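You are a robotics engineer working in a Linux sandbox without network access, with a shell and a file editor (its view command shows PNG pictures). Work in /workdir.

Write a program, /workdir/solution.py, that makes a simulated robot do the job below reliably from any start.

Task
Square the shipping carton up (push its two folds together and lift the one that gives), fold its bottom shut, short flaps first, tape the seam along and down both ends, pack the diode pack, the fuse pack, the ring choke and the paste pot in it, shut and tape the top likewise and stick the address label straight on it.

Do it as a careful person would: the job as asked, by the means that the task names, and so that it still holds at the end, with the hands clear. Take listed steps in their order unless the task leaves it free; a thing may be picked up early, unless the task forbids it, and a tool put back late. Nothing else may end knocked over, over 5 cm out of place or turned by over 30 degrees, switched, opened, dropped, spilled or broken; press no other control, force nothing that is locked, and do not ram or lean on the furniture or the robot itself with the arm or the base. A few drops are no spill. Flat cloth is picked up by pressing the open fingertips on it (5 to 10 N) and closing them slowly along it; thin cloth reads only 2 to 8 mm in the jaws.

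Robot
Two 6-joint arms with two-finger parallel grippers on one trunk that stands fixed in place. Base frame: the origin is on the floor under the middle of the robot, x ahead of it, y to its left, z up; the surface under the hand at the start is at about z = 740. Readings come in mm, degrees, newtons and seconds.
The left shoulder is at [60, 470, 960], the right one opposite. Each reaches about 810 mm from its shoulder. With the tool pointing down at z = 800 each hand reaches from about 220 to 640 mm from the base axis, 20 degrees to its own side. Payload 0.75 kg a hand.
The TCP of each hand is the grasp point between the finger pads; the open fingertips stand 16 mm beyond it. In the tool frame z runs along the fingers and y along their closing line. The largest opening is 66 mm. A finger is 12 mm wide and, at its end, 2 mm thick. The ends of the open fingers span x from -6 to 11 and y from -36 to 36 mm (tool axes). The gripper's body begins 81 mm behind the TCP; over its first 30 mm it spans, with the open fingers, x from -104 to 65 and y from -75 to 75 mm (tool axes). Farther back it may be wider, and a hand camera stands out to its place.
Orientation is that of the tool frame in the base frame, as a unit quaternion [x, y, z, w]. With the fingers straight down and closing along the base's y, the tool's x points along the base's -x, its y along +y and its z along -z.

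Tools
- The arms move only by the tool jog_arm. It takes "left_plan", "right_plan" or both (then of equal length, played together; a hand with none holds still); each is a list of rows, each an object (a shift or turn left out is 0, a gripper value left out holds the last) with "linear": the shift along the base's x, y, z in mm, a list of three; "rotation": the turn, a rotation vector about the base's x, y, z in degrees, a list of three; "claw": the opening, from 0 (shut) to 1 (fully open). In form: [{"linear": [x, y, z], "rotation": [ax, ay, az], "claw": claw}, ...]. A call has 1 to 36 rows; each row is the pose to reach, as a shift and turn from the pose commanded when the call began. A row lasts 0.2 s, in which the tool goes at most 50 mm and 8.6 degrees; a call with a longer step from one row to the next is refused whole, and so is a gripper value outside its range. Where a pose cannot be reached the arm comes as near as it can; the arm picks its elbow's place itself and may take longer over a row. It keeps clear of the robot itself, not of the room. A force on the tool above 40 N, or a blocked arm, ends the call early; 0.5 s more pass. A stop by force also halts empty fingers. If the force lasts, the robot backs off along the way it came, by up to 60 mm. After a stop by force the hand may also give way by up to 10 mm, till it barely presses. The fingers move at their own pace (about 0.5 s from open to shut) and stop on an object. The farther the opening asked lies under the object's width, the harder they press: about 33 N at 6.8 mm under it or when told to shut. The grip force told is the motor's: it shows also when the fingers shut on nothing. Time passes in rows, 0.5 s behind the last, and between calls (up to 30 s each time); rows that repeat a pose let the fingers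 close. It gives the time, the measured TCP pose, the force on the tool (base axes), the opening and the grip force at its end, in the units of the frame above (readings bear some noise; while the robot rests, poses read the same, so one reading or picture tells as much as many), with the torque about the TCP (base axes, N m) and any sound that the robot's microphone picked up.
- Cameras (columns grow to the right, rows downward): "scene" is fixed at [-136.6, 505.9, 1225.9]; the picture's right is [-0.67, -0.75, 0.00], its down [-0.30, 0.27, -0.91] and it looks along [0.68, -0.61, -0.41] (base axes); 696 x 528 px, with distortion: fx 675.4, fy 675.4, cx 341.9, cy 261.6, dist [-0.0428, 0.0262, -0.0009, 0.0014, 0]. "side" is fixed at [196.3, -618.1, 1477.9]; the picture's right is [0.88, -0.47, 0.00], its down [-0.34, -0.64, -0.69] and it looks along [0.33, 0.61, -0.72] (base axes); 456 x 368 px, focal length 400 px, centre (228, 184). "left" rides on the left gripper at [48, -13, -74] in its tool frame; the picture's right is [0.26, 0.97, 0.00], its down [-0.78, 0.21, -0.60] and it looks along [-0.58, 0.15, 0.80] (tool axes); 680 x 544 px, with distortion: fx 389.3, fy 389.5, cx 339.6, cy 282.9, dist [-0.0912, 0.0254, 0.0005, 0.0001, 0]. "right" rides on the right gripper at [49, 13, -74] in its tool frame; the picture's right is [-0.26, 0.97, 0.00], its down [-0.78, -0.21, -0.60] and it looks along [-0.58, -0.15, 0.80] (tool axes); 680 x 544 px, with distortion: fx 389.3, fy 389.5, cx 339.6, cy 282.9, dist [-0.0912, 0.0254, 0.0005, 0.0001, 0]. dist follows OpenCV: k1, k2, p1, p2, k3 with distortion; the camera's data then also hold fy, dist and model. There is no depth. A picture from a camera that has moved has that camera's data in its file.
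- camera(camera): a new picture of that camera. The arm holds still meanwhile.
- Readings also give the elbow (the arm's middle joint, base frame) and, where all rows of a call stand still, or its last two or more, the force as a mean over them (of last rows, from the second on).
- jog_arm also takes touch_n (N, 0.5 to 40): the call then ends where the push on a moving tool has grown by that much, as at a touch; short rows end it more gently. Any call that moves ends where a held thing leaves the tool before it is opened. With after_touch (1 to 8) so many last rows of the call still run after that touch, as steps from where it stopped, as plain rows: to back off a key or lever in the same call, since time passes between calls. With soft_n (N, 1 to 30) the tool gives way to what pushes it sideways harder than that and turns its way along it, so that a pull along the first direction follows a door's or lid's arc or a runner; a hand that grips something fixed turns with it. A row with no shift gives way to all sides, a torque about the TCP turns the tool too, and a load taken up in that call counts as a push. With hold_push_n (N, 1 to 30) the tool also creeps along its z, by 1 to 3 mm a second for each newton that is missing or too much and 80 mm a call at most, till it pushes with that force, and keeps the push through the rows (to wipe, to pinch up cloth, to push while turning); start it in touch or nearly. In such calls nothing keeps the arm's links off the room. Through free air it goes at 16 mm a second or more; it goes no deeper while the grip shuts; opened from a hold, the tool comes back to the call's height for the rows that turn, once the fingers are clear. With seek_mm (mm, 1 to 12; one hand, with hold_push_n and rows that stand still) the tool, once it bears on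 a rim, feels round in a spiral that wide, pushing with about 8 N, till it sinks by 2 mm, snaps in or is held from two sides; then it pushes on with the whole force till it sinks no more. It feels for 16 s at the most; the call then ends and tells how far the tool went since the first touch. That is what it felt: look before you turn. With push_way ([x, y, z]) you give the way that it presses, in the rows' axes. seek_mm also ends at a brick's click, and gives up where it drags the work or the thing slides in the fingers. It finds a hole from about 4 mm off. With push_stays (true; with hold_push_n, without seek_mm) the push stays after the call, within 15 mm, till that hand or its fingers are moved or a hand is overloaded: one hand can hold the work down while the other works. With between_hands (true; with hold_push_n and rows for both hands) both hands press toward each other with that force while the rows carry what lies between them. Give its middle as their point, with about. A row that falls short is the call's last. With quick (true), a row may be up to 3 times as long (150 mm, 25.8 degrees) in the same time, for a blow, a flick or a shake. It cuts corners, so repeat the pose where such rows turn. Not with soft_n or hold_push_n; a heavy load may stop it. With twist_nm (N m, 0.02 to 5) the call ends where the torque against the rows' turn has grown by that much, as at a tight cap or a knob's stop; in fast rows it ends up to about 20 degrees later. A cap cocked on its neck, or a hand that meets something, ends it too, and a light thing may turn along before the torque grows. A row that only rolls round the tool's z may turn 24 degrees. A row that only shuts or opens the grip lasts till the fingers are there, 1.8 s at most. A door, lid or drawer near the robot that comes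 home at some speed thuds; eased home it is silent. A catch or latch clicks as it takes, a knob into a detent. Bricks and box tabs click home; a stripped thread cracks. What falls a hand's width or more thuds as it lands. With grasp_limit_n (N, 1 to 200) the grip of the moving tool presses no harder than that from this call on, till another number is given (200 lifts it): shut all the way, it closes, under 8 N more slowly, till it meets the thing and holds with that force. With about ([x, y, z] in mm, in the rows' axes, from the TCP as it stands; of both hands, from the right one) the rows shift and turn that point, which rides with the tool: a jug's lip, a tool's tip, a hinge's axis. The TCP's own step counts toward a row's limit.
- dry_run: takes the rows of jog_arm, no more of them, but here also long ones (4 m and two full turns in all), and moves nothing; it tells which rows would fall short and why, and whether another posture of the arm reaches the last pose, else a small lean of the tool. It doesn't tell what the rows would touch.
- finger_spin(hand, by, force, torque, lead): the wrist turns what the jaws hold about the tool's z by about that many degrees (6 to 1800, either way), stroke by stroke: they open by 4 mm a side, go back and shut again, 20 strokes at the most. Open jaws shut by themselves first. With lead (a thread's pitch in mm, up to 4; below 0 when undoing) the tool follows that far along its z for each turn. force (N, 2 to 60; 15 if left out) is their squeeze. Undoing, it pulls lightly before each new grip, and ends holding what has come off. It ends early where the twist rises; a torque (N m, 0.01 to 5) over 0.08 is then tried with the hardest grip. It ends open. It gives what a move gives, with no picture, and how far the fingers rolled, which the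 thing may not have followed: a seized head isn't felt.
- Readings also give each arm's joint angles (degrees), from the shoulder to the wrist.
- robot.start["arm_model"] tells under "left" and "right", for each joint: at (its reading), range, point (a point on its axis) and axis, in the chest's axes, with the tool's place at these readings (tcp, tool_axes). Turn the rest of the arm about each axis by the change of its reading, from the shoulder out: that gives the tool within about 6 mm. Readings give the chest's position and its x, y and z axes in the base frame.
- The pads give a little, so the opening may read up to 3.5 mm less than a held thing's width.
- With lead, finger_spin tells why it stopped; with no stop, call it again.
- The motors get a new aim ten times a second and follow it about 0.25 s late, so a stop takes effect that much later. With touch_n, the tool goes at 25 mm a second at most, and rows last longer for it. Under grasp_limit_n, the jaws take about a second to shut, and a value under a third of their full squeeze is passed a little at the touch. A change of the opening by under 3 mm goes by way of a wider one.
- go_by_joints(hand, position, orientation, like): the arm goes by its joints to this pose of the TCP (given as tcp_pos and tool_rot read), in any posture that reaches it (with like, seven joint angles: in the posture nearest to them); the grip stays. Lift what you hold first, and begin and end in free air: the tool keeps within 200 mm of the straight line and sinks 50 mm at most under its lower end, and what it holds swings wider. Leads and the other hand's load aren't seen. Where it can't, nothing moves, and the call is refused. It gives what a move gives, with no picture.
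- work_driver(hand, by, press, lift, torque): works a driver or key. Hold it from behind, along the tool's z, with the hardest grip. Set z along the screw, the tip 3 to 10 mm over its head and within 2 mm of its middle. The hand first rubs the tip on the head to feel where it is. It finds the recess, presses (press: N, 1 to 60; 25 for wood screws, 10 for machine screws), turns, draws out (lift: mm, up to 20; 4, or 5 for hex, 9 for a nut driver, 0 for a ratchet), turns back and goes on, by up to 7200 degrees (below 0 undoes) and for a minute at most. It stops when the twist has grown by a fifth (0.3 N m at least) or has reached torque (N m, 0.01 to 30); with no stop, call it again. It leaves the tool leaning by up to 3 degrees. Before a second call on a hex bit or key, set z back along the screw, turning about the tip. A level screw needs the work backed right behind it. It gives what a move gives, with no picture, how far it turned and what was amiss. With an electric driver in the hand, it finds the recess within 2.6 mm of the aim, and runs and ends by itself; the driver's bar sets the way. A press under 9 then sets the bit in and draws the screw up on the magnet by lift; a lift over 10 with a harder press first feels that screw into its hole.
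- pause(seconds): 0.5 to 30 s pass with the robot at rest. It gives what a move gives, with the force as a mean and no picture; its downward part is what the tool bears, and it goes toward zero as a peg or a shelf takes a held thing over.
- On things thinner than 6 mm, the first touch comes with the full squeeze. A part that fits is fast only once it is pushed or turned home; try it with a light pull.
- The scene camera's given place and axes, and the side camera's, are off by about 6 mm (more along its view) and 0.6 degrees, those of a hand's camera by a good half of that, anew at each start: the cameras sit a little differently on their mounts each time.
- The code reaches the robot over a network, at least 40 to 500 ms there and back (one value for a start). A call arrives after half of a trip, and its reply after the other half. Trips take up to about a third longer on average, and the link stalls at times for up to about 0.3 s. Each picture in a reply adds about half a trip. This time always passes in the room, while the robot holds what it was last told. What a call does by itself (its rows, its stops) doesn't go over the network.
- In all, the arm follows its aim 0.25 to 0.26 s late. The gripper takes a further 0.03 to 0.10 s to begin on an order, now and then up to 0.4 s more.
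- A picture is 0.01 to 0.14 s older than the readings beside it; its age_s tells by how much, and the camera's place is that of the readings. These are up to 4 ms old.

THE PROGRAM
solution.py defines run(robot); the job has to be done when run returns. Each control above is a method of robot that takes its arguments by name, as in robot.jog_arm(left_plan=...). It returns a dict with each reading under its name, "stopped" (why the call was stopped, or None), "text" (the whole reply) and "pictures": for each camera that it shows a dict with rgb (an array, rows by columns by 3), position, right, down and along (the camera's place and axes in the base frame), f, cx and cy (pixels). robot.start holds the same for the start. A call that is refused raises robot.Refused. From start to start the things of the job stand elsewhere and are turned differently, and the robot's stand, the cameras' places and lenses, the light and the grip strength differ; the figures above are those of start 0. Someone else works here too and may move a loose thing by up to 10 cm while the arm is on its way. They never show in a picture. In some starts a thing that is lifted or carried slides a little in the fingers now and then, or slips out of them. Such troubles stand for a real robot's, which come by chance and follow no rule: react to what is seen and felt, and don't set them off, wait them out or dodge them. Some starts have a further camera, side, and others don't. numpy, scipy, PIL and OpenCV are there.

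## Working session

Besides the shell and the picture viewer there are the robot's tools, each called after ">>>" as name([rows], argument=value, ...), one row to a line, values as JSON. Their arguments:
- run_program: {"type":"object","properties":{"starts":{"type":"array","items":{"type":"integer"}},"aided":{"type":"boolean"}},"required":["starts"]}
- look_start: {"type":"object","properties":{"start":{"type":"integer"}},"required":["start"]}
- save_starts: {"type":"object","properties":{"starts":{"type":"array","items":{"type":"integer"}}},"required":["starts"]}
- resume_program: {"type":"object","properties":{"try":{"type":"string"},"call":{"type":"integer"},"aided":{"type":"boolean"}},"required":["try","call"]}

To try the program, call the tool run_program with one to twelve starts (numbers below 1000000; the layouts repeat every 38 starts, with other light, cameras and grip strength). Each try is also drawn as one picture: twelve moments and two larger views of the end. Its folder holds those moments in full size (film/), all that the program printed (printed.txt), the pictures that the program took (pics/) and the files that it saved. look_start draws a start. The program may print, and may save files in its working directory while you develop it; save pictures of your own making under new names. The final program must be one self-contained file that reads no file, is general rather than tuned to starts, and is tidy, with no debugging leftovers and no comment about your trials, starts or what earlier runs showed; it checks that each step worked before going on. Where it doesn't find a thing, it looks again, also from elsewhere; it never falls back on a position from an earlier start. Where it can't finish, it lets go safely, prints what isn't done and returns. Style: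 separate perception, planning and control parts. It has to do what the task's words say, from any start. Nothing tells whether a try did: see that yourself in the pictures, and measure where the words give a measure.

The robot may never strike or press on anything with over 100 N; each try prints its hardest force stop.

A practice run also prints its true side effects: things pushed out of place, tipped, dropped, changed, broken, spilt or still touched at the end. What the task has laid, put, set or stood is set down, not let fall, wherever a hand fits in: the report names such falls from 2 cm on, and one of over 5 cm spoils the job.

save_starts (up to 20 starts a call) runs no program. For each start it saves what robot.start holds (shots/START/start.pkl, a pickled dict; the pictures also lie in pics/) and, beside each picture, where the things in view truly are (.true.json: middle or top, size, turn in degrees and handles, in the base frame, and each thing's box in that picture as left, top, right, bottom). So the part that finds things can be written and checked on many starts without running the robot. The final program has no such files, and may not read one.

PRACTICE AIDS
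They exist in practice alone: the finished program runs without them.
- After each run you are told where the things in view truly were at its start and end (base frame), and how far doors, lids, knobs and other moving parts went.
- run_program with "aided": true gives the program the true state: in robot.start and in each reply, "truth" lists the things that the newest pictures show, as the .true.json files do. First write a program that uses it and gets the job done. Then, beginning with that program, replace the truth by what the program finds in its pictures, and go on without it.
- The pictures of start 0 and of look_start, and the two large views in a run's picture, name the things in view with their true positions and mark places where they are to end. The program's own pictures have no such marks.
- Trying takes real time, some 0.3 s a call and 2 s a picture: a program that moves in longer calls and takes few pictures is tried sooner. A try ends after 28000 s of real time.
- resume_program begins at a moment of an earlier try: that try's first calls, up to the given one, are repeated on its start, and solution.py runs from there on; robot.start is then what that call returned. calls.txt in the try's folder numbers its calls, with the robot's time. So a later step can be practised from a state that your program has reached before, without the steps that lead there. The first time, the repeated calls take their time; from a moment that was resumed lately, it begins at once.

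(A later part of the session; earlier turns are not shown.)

View /workdir/tmp/a.png

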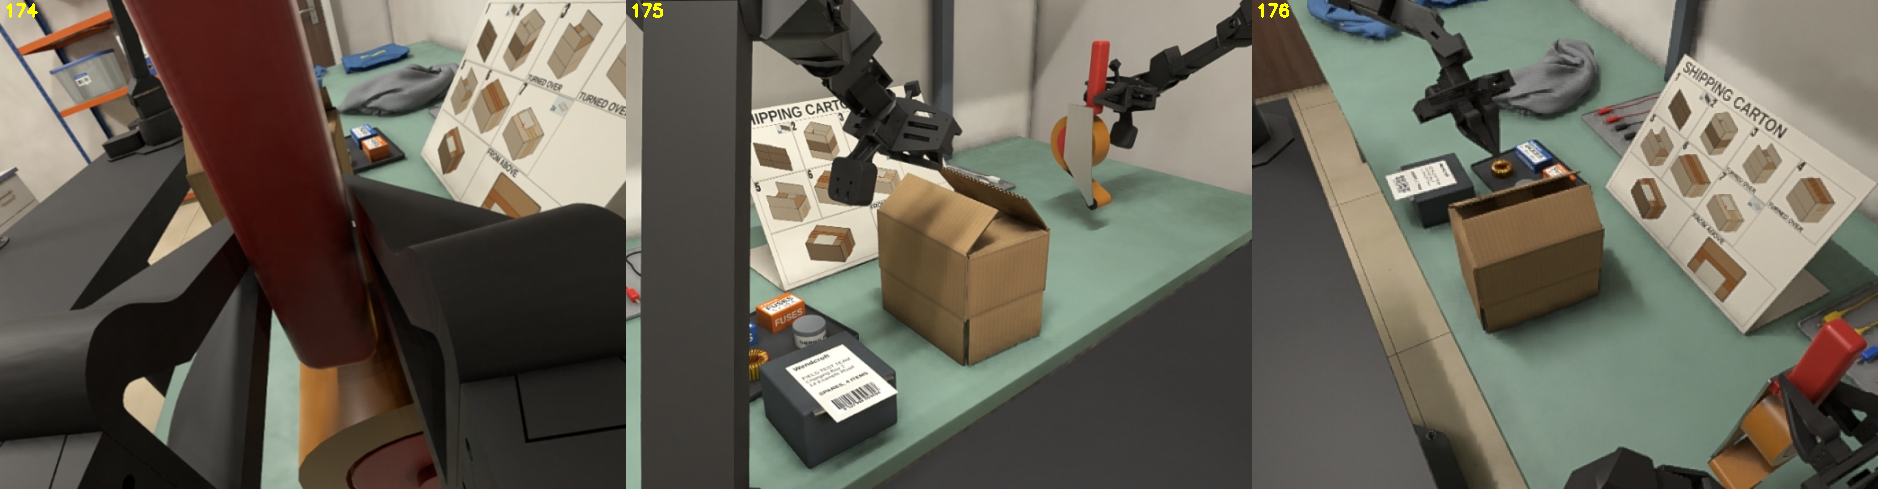

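```bash
cd /workdir; ls; cat src/rig1.py src/rig2.py src/steps.py; cat solution.py
```

```text
ba1.py
ba2.py
ba3.py
ba4.py
dry.py
g1.py
g2.py
g3.py
g4.py
g5.py
g6.py
hull.py
pics
runs
shots
show.py
solution.py
src
start0
tmp
tools.py
from cam0 import *
import sys
HANDS=('left','right')
SAG=np.array([0,.13,.12,.7,.3,0]);LAG=np.array([.12,.7,.42,.15,.2,.1])
GIVE=np.array([.7,.13,.12,.7,.3,.7])
def grav(h,q):
    T,P,A=chain(h,q)
    pts=[(P[1]+P[2])/2,(P[2]+P[3])/2,P[3]+T[:3,2]*70];t=np.zeros(6)
    for p,mm,n in zip(pts,(.8,.9,.8),(2,3,6)):
        t[:n]+=np.einsum('ij,ij->i',A[:n],np.cross(p-P[:n],[0,0,-9.81e-3*mm]))
    return t
def lerp(A,B,s): return pose(rv(s*rotvec(B[:3,:3]@A[:3,:3].T))@A[:3,:3],A[:3,3]+s*(B[:3,3]-A[:3,3]))
def dist(A,B): return np.linalg.norm(A[:3,3]-B[:3,3]),np.linalg.norm(rotvec(A[:3,:3].T@B[:3,:3]))
def sh(T,d): return pose(T[:3,:3],T[:3,3]+np.asarray(d,float))
def tip(R,p,o=(2.7,0,16)): return pose(R,np.asarray(p,float)-R@np.asarray(o,float))
class Arm:
    def __init__(s,h,rep,cal):
        s.h=h;s.off,s.cam=cal;s.update(rep);s.slack=np.zeros(6);s.qd=s.q.copy();s.cmd=fk(h,s.q-SAG*grav(h,s.q));s.claw=None
    def update(s,rep):
        h=s.h;q=np.delete(np.array(rep[h+'_joint angles']),2)
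        T=pose(Rot.from_quat(rep[h+'_tool_rot']).as_matrix(),rep[h+'_tcp_pos'])
        J=jac(h,q);T0=fk(h,q);e=np.r_[(T[:3,3]-T0[:3,3])/1000,np.radians(rotvec(T[:3,:3]@T0[:3,:3].T))];W=np.array([1e4]*3+[700]*3)
        q=q+np.degrees(np.linalg.solve((J.T*W**2)@J+np.eye(6)*2000**2,(J.T*W**2)@e))
        s.q=q;s.gap=rep[h+'_finger_gap'];s.F=np.array(rep[h+'_ft_force']);s.M=np.array(rep[h+'_moment']);s.grip=rep[h+'_grip_force']
    @property
    def T(s): return fk(s.h,s.q+s.off)
    @property
    def goal(s): return fk(s.h,s.qd+s.off)
    def ik(s,T,near=None):
        q=ik(s.h,T,(s.qd if near is None else near)+s.off)
        if q is None: raise RuntimeError(f'no ik {s.h} {T[:3,3]} {T[:3,2]}')
        return q-s.off
    push=np.zeros(3)
    def aim(s,q,slack,push=None): return fk(s.h,q-SAG*grav(s.h,q)+LAG*slack+GIVE*(jac(s.h,q)[:3].T@(s.push if push is None else push)))
    def observe(s,g): s.cmd=lerp(s.cmd,s.aim(s.q,s.slack),g)
class Rig:
    def __init__(s,robot,cal,state=None):
        s.r=robot;s.last=robot.start if robot else pickle.load(open('/workdir/shots/0/start.pkl','rb'));s.cal=cal;s.log=[];s.n=0
        s.a={h:Arm(h,s.last,cal[h]) for h in HANDS}
        if state:
            S=pickle.load(open(state[0],'rb'));s.n=state[1];s.a=S[state[1]];T=s.a.pop('truth',None)
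            if not robot: s.last=dict(truth=T or [dict(name='shipping carton',centre=[472,-61,742],yaw=-83,tilt=0)])
        s.L,s.R=s.a['left'],s.a['right'];s.states={};s.out=open('out.txt','w') if robot else sys.stdout
    def say(s,*a): print(s.n,*a,file=s.out,flush=True)
    def took(s,rep):
        s.n+=1
        if 't' in rep:
            s.last=rep
            for a in s.a.values(): a.update(rep)
        if rep.get('truth'): s.last['truth']=rep['truth']
        s.keep()
    def keep(s): s.states[s.n]=dict(pickle.loads(pickle.dumps(s.a)),truth=s.last.get('truth'))
    def play(s,qs,claw={},push={},**kw):
        n=max(map(len,qs.values()));rows={}
        for h,p in qs.items():
            a=s.a[h];q0=a.qd;sl=a.slack;rows[h]=[]
            f0=a.push;f1=np.asarray(push.get(h,f0),float)
            for i,q in enumerate(p+[p[-1]]*(n-len(p))):
                sl=np.clip(sl+(q-q0)/.12,-1,1);q0=q;rows[h].append((q,sl,a.aim(q,sl,f0+(f1-f0)*(i+1)/n)))
            a.push=f1
        for h,p in qs.items():
            m=min(margin(q) for q in p);s5=min(abs(q[4]) for q in p);j=np.abs(np.diff([s.a[h].qd]+p,axis=0)).max()
            if m<8 or s5<8 or j>25: s.say('WARN',h,'margin',round(m),'q5',round(s5),'jump',round(j),p[0].round(),p[-1].round())
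        if s.r is None:
            for h,p in qs.items(): s.a[h].q=s.a[h].qd=p[-1]
            return True
        for k in range(0,n,36):
            plans={}
            for h,rw in rows.items():
                a=s.a[h];c=a.cmd
                plans[h+'_plan']=[dict(linear=(t[:3,3]-c[:3,3]).tolist(),rotation=rotvec(t[:3,:3]@c[:3,:3].T).tolist(),**({'claw':claw[h]} if h in claw else {})) for _,_,t in rw[k:k+36]]
                a.qd,a.slack,a.cmd=rw[k:k+36][-1]
            rep=s.r.jog_arm(**plans,**kw);s.took(rep)
            extra=[l for l in rep['text'].split('\n') if not l.startswith(('stops so far','t:','left_','right_','chest','left joints','right joints'))]
            if extra: s.say('!!',extra)
            if rep['stopped'] or 'out of reach' in rep['text']:
                for h in rows: a=s.a[h];a.qd=a.q.copy();a.slack=a.slack*0;a.push=np.zeros(3);a.observe(1)
                s.keep()
                return False
        return True
    def path(s,step=25,turn=6,hold=0,claw={},opts={},push={},**tg):
        tg={h:(t if isinstance(t,list) else [t]) for h,t in tg.items()};m=max(map(len,tg.values()))
        tg={h:[s.a[h].goal]+t+[t[-1]]*(m-len(t)) for h,t in tg.items()};qs={h:[s.a[h].qd] for h in tg}
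        for k in range(m):
            n=max(max(int(np.ceil(d/step)),int(np.ceil(r/turn)),1) for d,r in(dist(t[k],t[k+1]) for t in tg.values()))
            for h,t in tg.items():
                for i in range(1,n+1): qs[h].append(s.a[h].ik(lerp(t[k],t[k+1],i/n),qs[h][-1]))
        return s.play({h:q[1:]+[q[-1]]*hold for h,q in qs.items()},claw,push=push,**opts)
    def jmove(s,hold=0,claw={},step=32,br={},**tg):
        qs={}
        for h,T in tg.items():
            a=s.a[h];q0=a.qd;q1=T if T.ndim<2 else ([q-a.off for q in ik_all(h,T) if margin(q)>0 and q[4]*br.get(h,q0[4])>0] or [a.ik(T)])[0]
            for n in range(1,100):
                p=[q0+(q1-q0)*k/n for k in range(n+1)];P=[fk(h,q) for q in p]
                if all(dist(x,y)[0]<step and dist(x,y)[1]<6.5 for x,y in zip(P,P[1:])) and np.abs(q1-q0).max()/n<10: break
            qs[h]=p[1:]+[p[-1]]*hold
        ok=s.play(qs,claw)
        for h in tg: s.a[h].observe(.4)
        return ok
    def settle(s,*hs,tol=1.5,n=4):
        for k in range(n):
            bad=[h for h in hs if dist(s.a[h].T,s.a[h].goal)[0]>tol or dist(s.a[h].T,s.a[h].goal)[1]>.8]
            if not bad: break
            qs={}
            for h in bad:
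                a=s.a[h];a.observe(1);qs[h]=[a.qd]*2;a.qd=a.q.copy()
            s.play(qs)
        s.say('settle',k,[np.round(dist(s.a[h].T,s.a[h].goal),1) for h in hs])
    def tr(s):
        T={t['name'].replace('shipping carton','c'):t for t in s.last.get('truth') or []};s.truth=T
        return ' '.join(f"{''.join(w[0] for w in k.split()[1:])}={t['now']}" for k,t in sorted(T.items()) if 'now' in t and abs(t['now'])>.4 and (k not in('c back wall','c right wall') or 'c left wall' not in T))+''.join(f" {k}{t['centre']}y{t['yaw']}t{t['tilt']}" for k,t in T.items() if k in s.watch)
    watch=('c',)
    def rep(s,tag,*hs):
        if s.r is None: return s.say(tag,*[s.a[h].q.round() for h in hs or HANDS])
        s.say(tag,*[f'| {h[0]} e{(s.a[h].T-s.a[h].goal)[:3,3].round().astype(int)} F{s.a[h].F.round().astype(int)} gap{s.a[h].gap:.0f}' for h in hs or HANDS],s.tr())
    def pic(s,c,tag=''):
        if s.r is None: return
        r=s.r.camera(camera=c);s.took(r)
        T=s.a[c].T@s.a[c].cam if c in HANDS else s.cal[c]
        s.log.append(dict(kind='pic',cam=c,pic=r['pictures'][c],truth=r.get('truth'),T=T,n=s.n,tag=tag,tools={h:s.a[h].T for h in HANDS}))
        if 0:
            s.say('pic',c,tag,' '.join(f"{''.join(w[0] for w in k.split()[1:])}={t['now']}" for k,t in sorted(s.truth.items()) if 'now' in t),*[f"{k}{t['centre']} y{t['yaw']} t{t['tilt']}" for k,t in s.truth.items() if k in('c','red tape gun')])
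        return View(r['pictures'][c],T)
    def save(s):
        pickle.dump(s.log,open('log.pkl','wb'));pickle.dump(s.states,open('states.pkl','wb'))
def session(fn,state=None):
    import glob,traceback
    def run(robot):
        g=Rig(robot,pickle.load(open('/workdir/tmp/cal0.pkl','rb')),state and(glob.glob(f'/workdir/runs/{state[0]:03d}_*/states.pkl')[0],state[1]))
        try: fn(g)
        except Exception: g.say(traceback.format_exc())
        if robot: g.save()
    return run
sn=lambda a:np.sin(np.radians(a));cs=lambda a:np.cos(np.radians(a))
Z=np.array([0,0,1.])
def raw(g,n=5,**kw):
    hs=kw.pop('hands',HANDS)
    rep=g.r.jog_arm(**{h+'_plan':[{}]*n for h in hs},**kw);g.took(rep)
    g.say('!!',[l for l in rep['text'].split('\n') if not l.startswith(('stops so far','t:','left_','right_','chest','left joints','right joints'))])
def cframe(g):
    g.tr();t=g.truth['c'];return pose(Rz(t['yaw']),[t['centre'][0]+2,t['centre'][1]+4,742])
from rig1 import *
import rig1
from world import *
def world0():
    up=unit([147,0,256.]);card=pose(np.column_stack([[0,-1,0],up,np.cross([0,-1,0],up)]),[683,105,749])
    G=pose(Rz(15),[619,-473,771])
    return dict(table=[box(I4,(280,-900,600),(1100,900,742))],stand=[box(I4,(-300,-700,700),(170,700,835))],card=[box(card,(0,-10,-30),(420,297,0))],
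      feeder=[box(pose(Rz(-93),[372,217,742]),(-60,-85,0),(60,59,77))],tray=[box(pose(Rz(-83),[562,204,742]),(-105,-85,0),(105,85,37))],
      gun=[box(G,(-162,4,-29),(-52,114,29)),box(G,(-296,20,-29),(-160,44,20)),box(G,(-60,-14,-29),(14,40,35))])
class Rig2(Rig):
    def __init__(s,*a):
        Rig.__init__(s,*a);s.w=world0();s.held={h:np.zeros((0,4)) for h in HANDS};s.rng=np.random.default_rng(0);s.shots=[];s.gapc={h:s.a[h].gap for h in HANDS}
    def tool(s,h): return np.vstack([finger_balls(s.gapc[h]),s.held[h],body_balls(h)])
    def balls(s,h,Q=None): return arm_balls(h,(s.a[h].qd if Q is None else np.array(Q))+s.a[h].off,s.tool(h))
    def gaps(s,h,Q,other=None):
        P,r=s.balls(h,Q);o='left' if h=='right' else 'right';O,ro=s.balls(o,other)
        d={k:box_gaps(P,r,b).min(-1) for k,b in s.w.items() if b}
        d['arm']=ball_gaps(P,r,O[0],ro) if other is None else np.array([ball_gaps(p,r,x,ro) for p,x in zip(P,O)])
        return d
    def play(s,qs,claw={},**kw):
        for h,c in claw.items(): s.gapc[h]=c*66
        n=max(map(len,qs.values()));Q={h:p+[p[-1]]*(n-len(p)) for h,p in qs.items()}
        for h,p in Q.items():
            d=s.gaps(h,p,Q.get('left' if h=='right' else 'right'));nf=len(finger_balls(0));nh=nf+len(s.held[h])
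            msg=[f'{k}.{part}:{x.min():.0f}@{x.min(1).argmin()}/{n}' for k,v in d.items() for part,x in(('fing',v[:,:nf]),('held',v[:,nf:nh]),('body',v[:,nh:])) if x.size and x.min()<(5 if k!='arm' else 15) and not(k=='carton' and part!='body')]
            if msg and s.r is None: s.say('  near',h,*msg)
        return Rig.play(s,qs,claw,**kw)
    def goto(s,h,T,claw=None,br=None,m=20,hold=0):
        a=s.a[h];q0=a.qd
        if claw is not None: s.gapc[h]=max(claw*66,s.gapc[h])
        c=[T] if T.ndim<2 else sorted([q-a.off for q in ik_all(h,T) if margin(q)>3 and (br is None or q[4]*br>0)],key=lambda q:np.abs(q-q0).sum())
        if not c: raise RuntimeError(f'goto: no ik {h} {T[:3,3]} {ik_all(h,T)}')
        q1=c[0];ends=s.gaps(h,[q0,q1]);W=np.array([1.5,1.5,1.2,.5,.6,.3])
        def free(Q):
            d=s.gaps(h,Q);ok=np.ones(len(Q),bool);far=[np.linalg.norm((Q-q)*W,axis=1) for q in(q0,q1)]
            for k,v in d.items():
                e=ends[k].min(1);ok&=v.min(1)>np.minimum(m,np.minimum(e[0]-1+far[0]*1.5,e[1]-1+far[1]*1.5))
            return ok
        lo={k:round(v[1].min()) for k,v in ends.items() if v[1].min()<8}
        if lo: s.say('goto end near',h,lo)
        way=rrt(free,q0,q1,s.rng)
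        if way is None: raise RuntimeError('no way '+h)
        p=[]
        for x,y in zip(way,way[1:]):
            for n in range(1,200):
                seg=list(np.linspace(x,y,n+1));P=[fk(h,q) for q in seg]
                if np.abs(y-x).max()/n<10 and all(dist(u,v)[0]<30 and dist(u,v)[1]<6.5 for u,v in zip(P,P[1:])): break
            p+=seg[1:]
        cl={} if claw is None else {h:claw};near=np.flatnonzero([abs(q[4])<14 for q in p[:-1]])
        if len(near):
            if near[0]: s.play({h:p[:near[0]]},cl)
            s.joints(h,p[near[-1]+1]);p=p[near[-1]+1:]
        ok=s.play({h:p+[p[-1]]*hold},cl);a.observe(.4);return ok
    def joints(s,h,q):
        a=s.a[h];a.slack=np.sign(q-a.qd);a.qd=q;a.cmd=a.aim(q,a.slack)
        if s.r is None: a.q=q;return
        t=s.last['t'];rep=s.r.go_by_joints(hand=h,position=a.cmd[:3,3].tolist(),orientation=Rot.from_matrix(a.cmd[:3,:3]).as_quat().tolist(),like=np.insert(q,2,0).tolist());s.took(rep)
        s.say('joints',h,(a.q-q).round(1),round(rep['t']-t,1),rep['text'].split('\n')[0][:150])
    def rep(s,tag,*hs):
        if s.r is None:
            im=draw(s.w,[(P[0],r) for P,r in map(s.balls,HANDS)],sc=.34);cv2.putText(im,tag,(5,15),0,.5,(0,0,0));s.shots.append(im)
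        Rig.rep(s,tag,*hs)
    def save(s):
        if s.r: return Rig.save(s)
        sys.path.insert(0,'/workdir');import tools
        if s.shots: tools.mont(s.shots,2,'/workdir/tmp/b.png')
def session(fn,state=None):
    import glob,traceback
    def run(robot):
        g=Rig2(robot,pickle.load(open('/workdir/tmp/cal0.pkl','rb')),state and(glob.glob(f'/workdir/runs/{state[0]:03d}_*/states.pkl')[0],state[1]))
        try: fn(g)
        except Exception: g.say(traceback.format_exc())
        g.save()
    return run
def bframe(g,dflt,flip=False,z=858):
    """standing box: centre, x along u, z up"""
    if g.r is None: return pose(Rz(dflt[2]),[dflt[0],dflt[1],z])
    g.tr();t=g.truth['c'];R=Rz(t['yaw']);return pose(R,np.r_[t['centre'][0]+2,t['centre'][1]+4,z]+R[:,1]*(-71.7 if flip else 71.7))
def lean(az,le,roll):
    """tool whose wrist lies le degrees off the vertical toward azimuth az; roll 0: camera side up/inward"""
    d=np.array([cs(az),sn(az),0]);return framex(-Z*cs(le)-d*sn(le),Z*sn(le)-d*cs(le))@Rz(roll)
def support(R,n,gap=0):
    """fingertip point (tool frame) that leads against a face with normal n"""
    P=np.array([[x,y*(gap/2+2),16] for x in(-2,8) for y in(-1,1)]);d=P@R.T@n
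    c=np.array([3,0,16.]);return c+(R.T@n)*(d.min()-c@R.T@n)
def best(g,h,fn,cands,cw=None,n=3):
    c=sorted([(rate(g,h,fn(*p),cw=cw),p) for p in cands],key=lambda x:-x[0][0]);g.say(h,c[:n]);return c[0][1],c[0][0][1]
def wait(g,t):
    if g.r: g.took(g.r.pause(seconds=t))
import itertools
prod=lambda *a:list(itertools.product(*a))
def trace(g,h,Ts,br):
    Q=[]
    for T in Ts:
        c=[q for q in ik_all(h,T) if q[4]*br>0]
        if not c: return None
        Q.append(c[0]-g.a[h].off)
    return np.array(Q)
def rate(g,h,Ts,skip=('arm',),cw=None):
    best=(-99,None,None)
    for br in(1,-1):
        Q=trace(g,h,Ts,br)
        if Q is None: continue
        P,r=g.balls(h,Q);nf=len(finger_balls(0))+len(g.held[h])
        cl={k:box_gaps(P[:,nf*(k=='carton'):],r[nf*(k=='carton'):],b).min() for k,b in g.w.items() if b and k not in skip}
        if cw: cl['carton']=min(box_gaps(p[nf:],r[nf:],b).min() for p,b in zip(P,cw))
        d=dict(lim=min(margin(q) for q in Q),sing=np.abs(Q[:,4]).min()-10,elbow=Q[:,2].min()-25,jump=60-np.abs(np.diff(Q,axis=0)).max() if len(Q)>1 else 60,**cl)
        k=min(d,key=d.get)
        if d[k]>best[0]: best=(int(d[k]),br,k)
    return best
def grip_pose(b=41): return pose(frame([sn(b),0,-cs(b)],[0,1,0]),[-195,32,0])@pose(np.eye(3),[0,0,4])
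def gun_balls(H):
    P=np.vstack([fill((-296,21,-14),(-160,43,14),13),[[-107+36*cs(a),59+36*sn(a),z,20] for a in range(0,360,30) for z in(-9,9)],fill((-60,-12,-29),(12,12,40),12),fill((-50,12,-29),(-8,30,29),9)])
    return np.c_[app(inv(H),P[:,:3]),P[:,3]]
def gun_at(S,s,z,tau):
    """S: frame on the middle of the box top, x = travel"""
    X=-np.array([sn(tau),0,cs(tau)]);Y=np.array([-cs(tau),0,sn(tau)])
    return S@pose(np.column_stack([X,Y,np.cross(X,Y)]),[s,0,z])
from rig2 import *
G0=pose(Rz(15),[619,-473,771])
def long_flaps(g,B):
    g.gapc=dict(left=0,right=46);g.w['carton']=carton_boxes(B,(73,73,0,0))
    def at(h,th,R,d=0,r=50):
        n=-B[:3,1]*SIGN[h];m=n*cs(th)+Z*sn(th)
        return tip(R,B[:3,3]+n*70+Z*45.5+(Z*cs(th)-n*sn(th))*r+m*(3.5+d),support(R,m))
    N=lambda h,t:-(-B[:3,1]*SIGN[h]*cs(t)+Z*sn(t));W=B[:3,1]
    sp=lambda z:B@tip(lean(-90,8,0),[0,-20-(z-30)*sn(8)*(z>50),z])
    g.goto('right',sp(130),claw=46/66,br=1);g.path(right=sp(47),step=12);g.settle('right')
    RL=lean(100,47,0);g.goto('left',at('left',0,RL,20),claw=0,br=1);g.settle('left');g.w['carton']=[]
    g.path(right=g.R.goal,claw=dict(right=53/66),hold=3);g.path(right=sp(37),step=3,push=dict(right=-Z*7));g.path(right=sp(22),step=3,claw=dict(right=48/66),push=dict(right=-Z*4));g.rep('flat','right')
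    g.path(left=at('left',0,RL),step=6);t0=0
    for t1,f in((30,3),(60,4),(97.5,8)):
        g.path(left=[at('left',t,RL) for t in np.arange(t0+7.5,t1+1,7.5)],right=g.R.goal,push=dict(left=N('left',t1)*f,right=-Z*3+W*f*cs(t1)));t0=t1
    g.path(left=g.L.goal,push=dict(left=-Z*14),hold=2);g.rep('first')
    g.path(right=g.R.goal,claw=dict(right=30/66),hold=2,push=dict(right=Z*0));g.path(right=sp(140))
    g.w['carton']=carton_boxes(B,(90,90,90,0));RR=lean(-90,35,0)
    g.goto('right',at('right',0,RR,20),claw=0);g.settle('right');g.w['carton']=[];g.path(right=at('right',0,RR),step=6);t0=0
    for t1,f in((30,3),(60,4),(97.5,8)):
        g.path(right=[at('right',t,RR) for t in np.arange(t0+7.5,t1+1,7.5)],left=g.L.goal,push=dict(right=N('right',t1)*f,left=-Z*14-W*f*cs(t1)));g.rep(str(t1));t0=t1
    wait(g,10);R=dict(left=RL,right=RR)
    g.path(**{h:[at(h,t,R[h]) for t in np.arange(90,40,-7.5)] for h in HANDS},push={h:Z*0 for h in HANDS})
    g.path(**{h:sh(g.a[h].goal,-R[h][:,2]*70) for h in HANDS},step=15);g.rep('off')
def raise_gun(g,H):
    T=G0@H;g.gapc['right']=46
    g.goto('right',sh(T,-T[:3,2]*90),claw=.72,br=1);g.w['gun']=[];g.path(right=T,step=15);g.settle('right')
    g.path(right=T,claw=dict(right=0),hold=4);g.rep('shut','right');g.held['right']=gun_balls(H)
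    n=np.array([8,0,-29.]);n0=app(G0,n);P=[]
    for s in np.linspace(0,1,13)[1:]:
        R=Rz(15-85*s)@Ry(65*s);P.append(pose(R,n0+s*np.array([-130,10,0])-R@n)@H)
    g.path(right=P[:6],push=dict(right=Z*2));g.rep('half','right');g.path(right=P[6:],push=dict(right=Z*4));g.rep('raised','right')
    R=Rz(-90)@Ry(90);g.path(right=pose(R,n0+[-130,10,60]-R@n)@H,push=dict(right=Z*5));g.rep('hanging','right')
import sys; sys.path.insert(0,'/workdir/src')
from steps import *
def job(g):
    g.watch=('c','red tape gun');B=bframe(g,(431,-90,-2));long_flaps(g,B)
    B=bframe(g,(431,-90,-2));g.w['carton']=carton_boxes(B,(88,88,53,53))
    H=pose(frame([0,0,-1],[0,1,0]),[-190,32,-8]);raise_gun(g,H);g.pic('right');g.pic('scene');g.pic('side')
run=session(job,(28,136))
```

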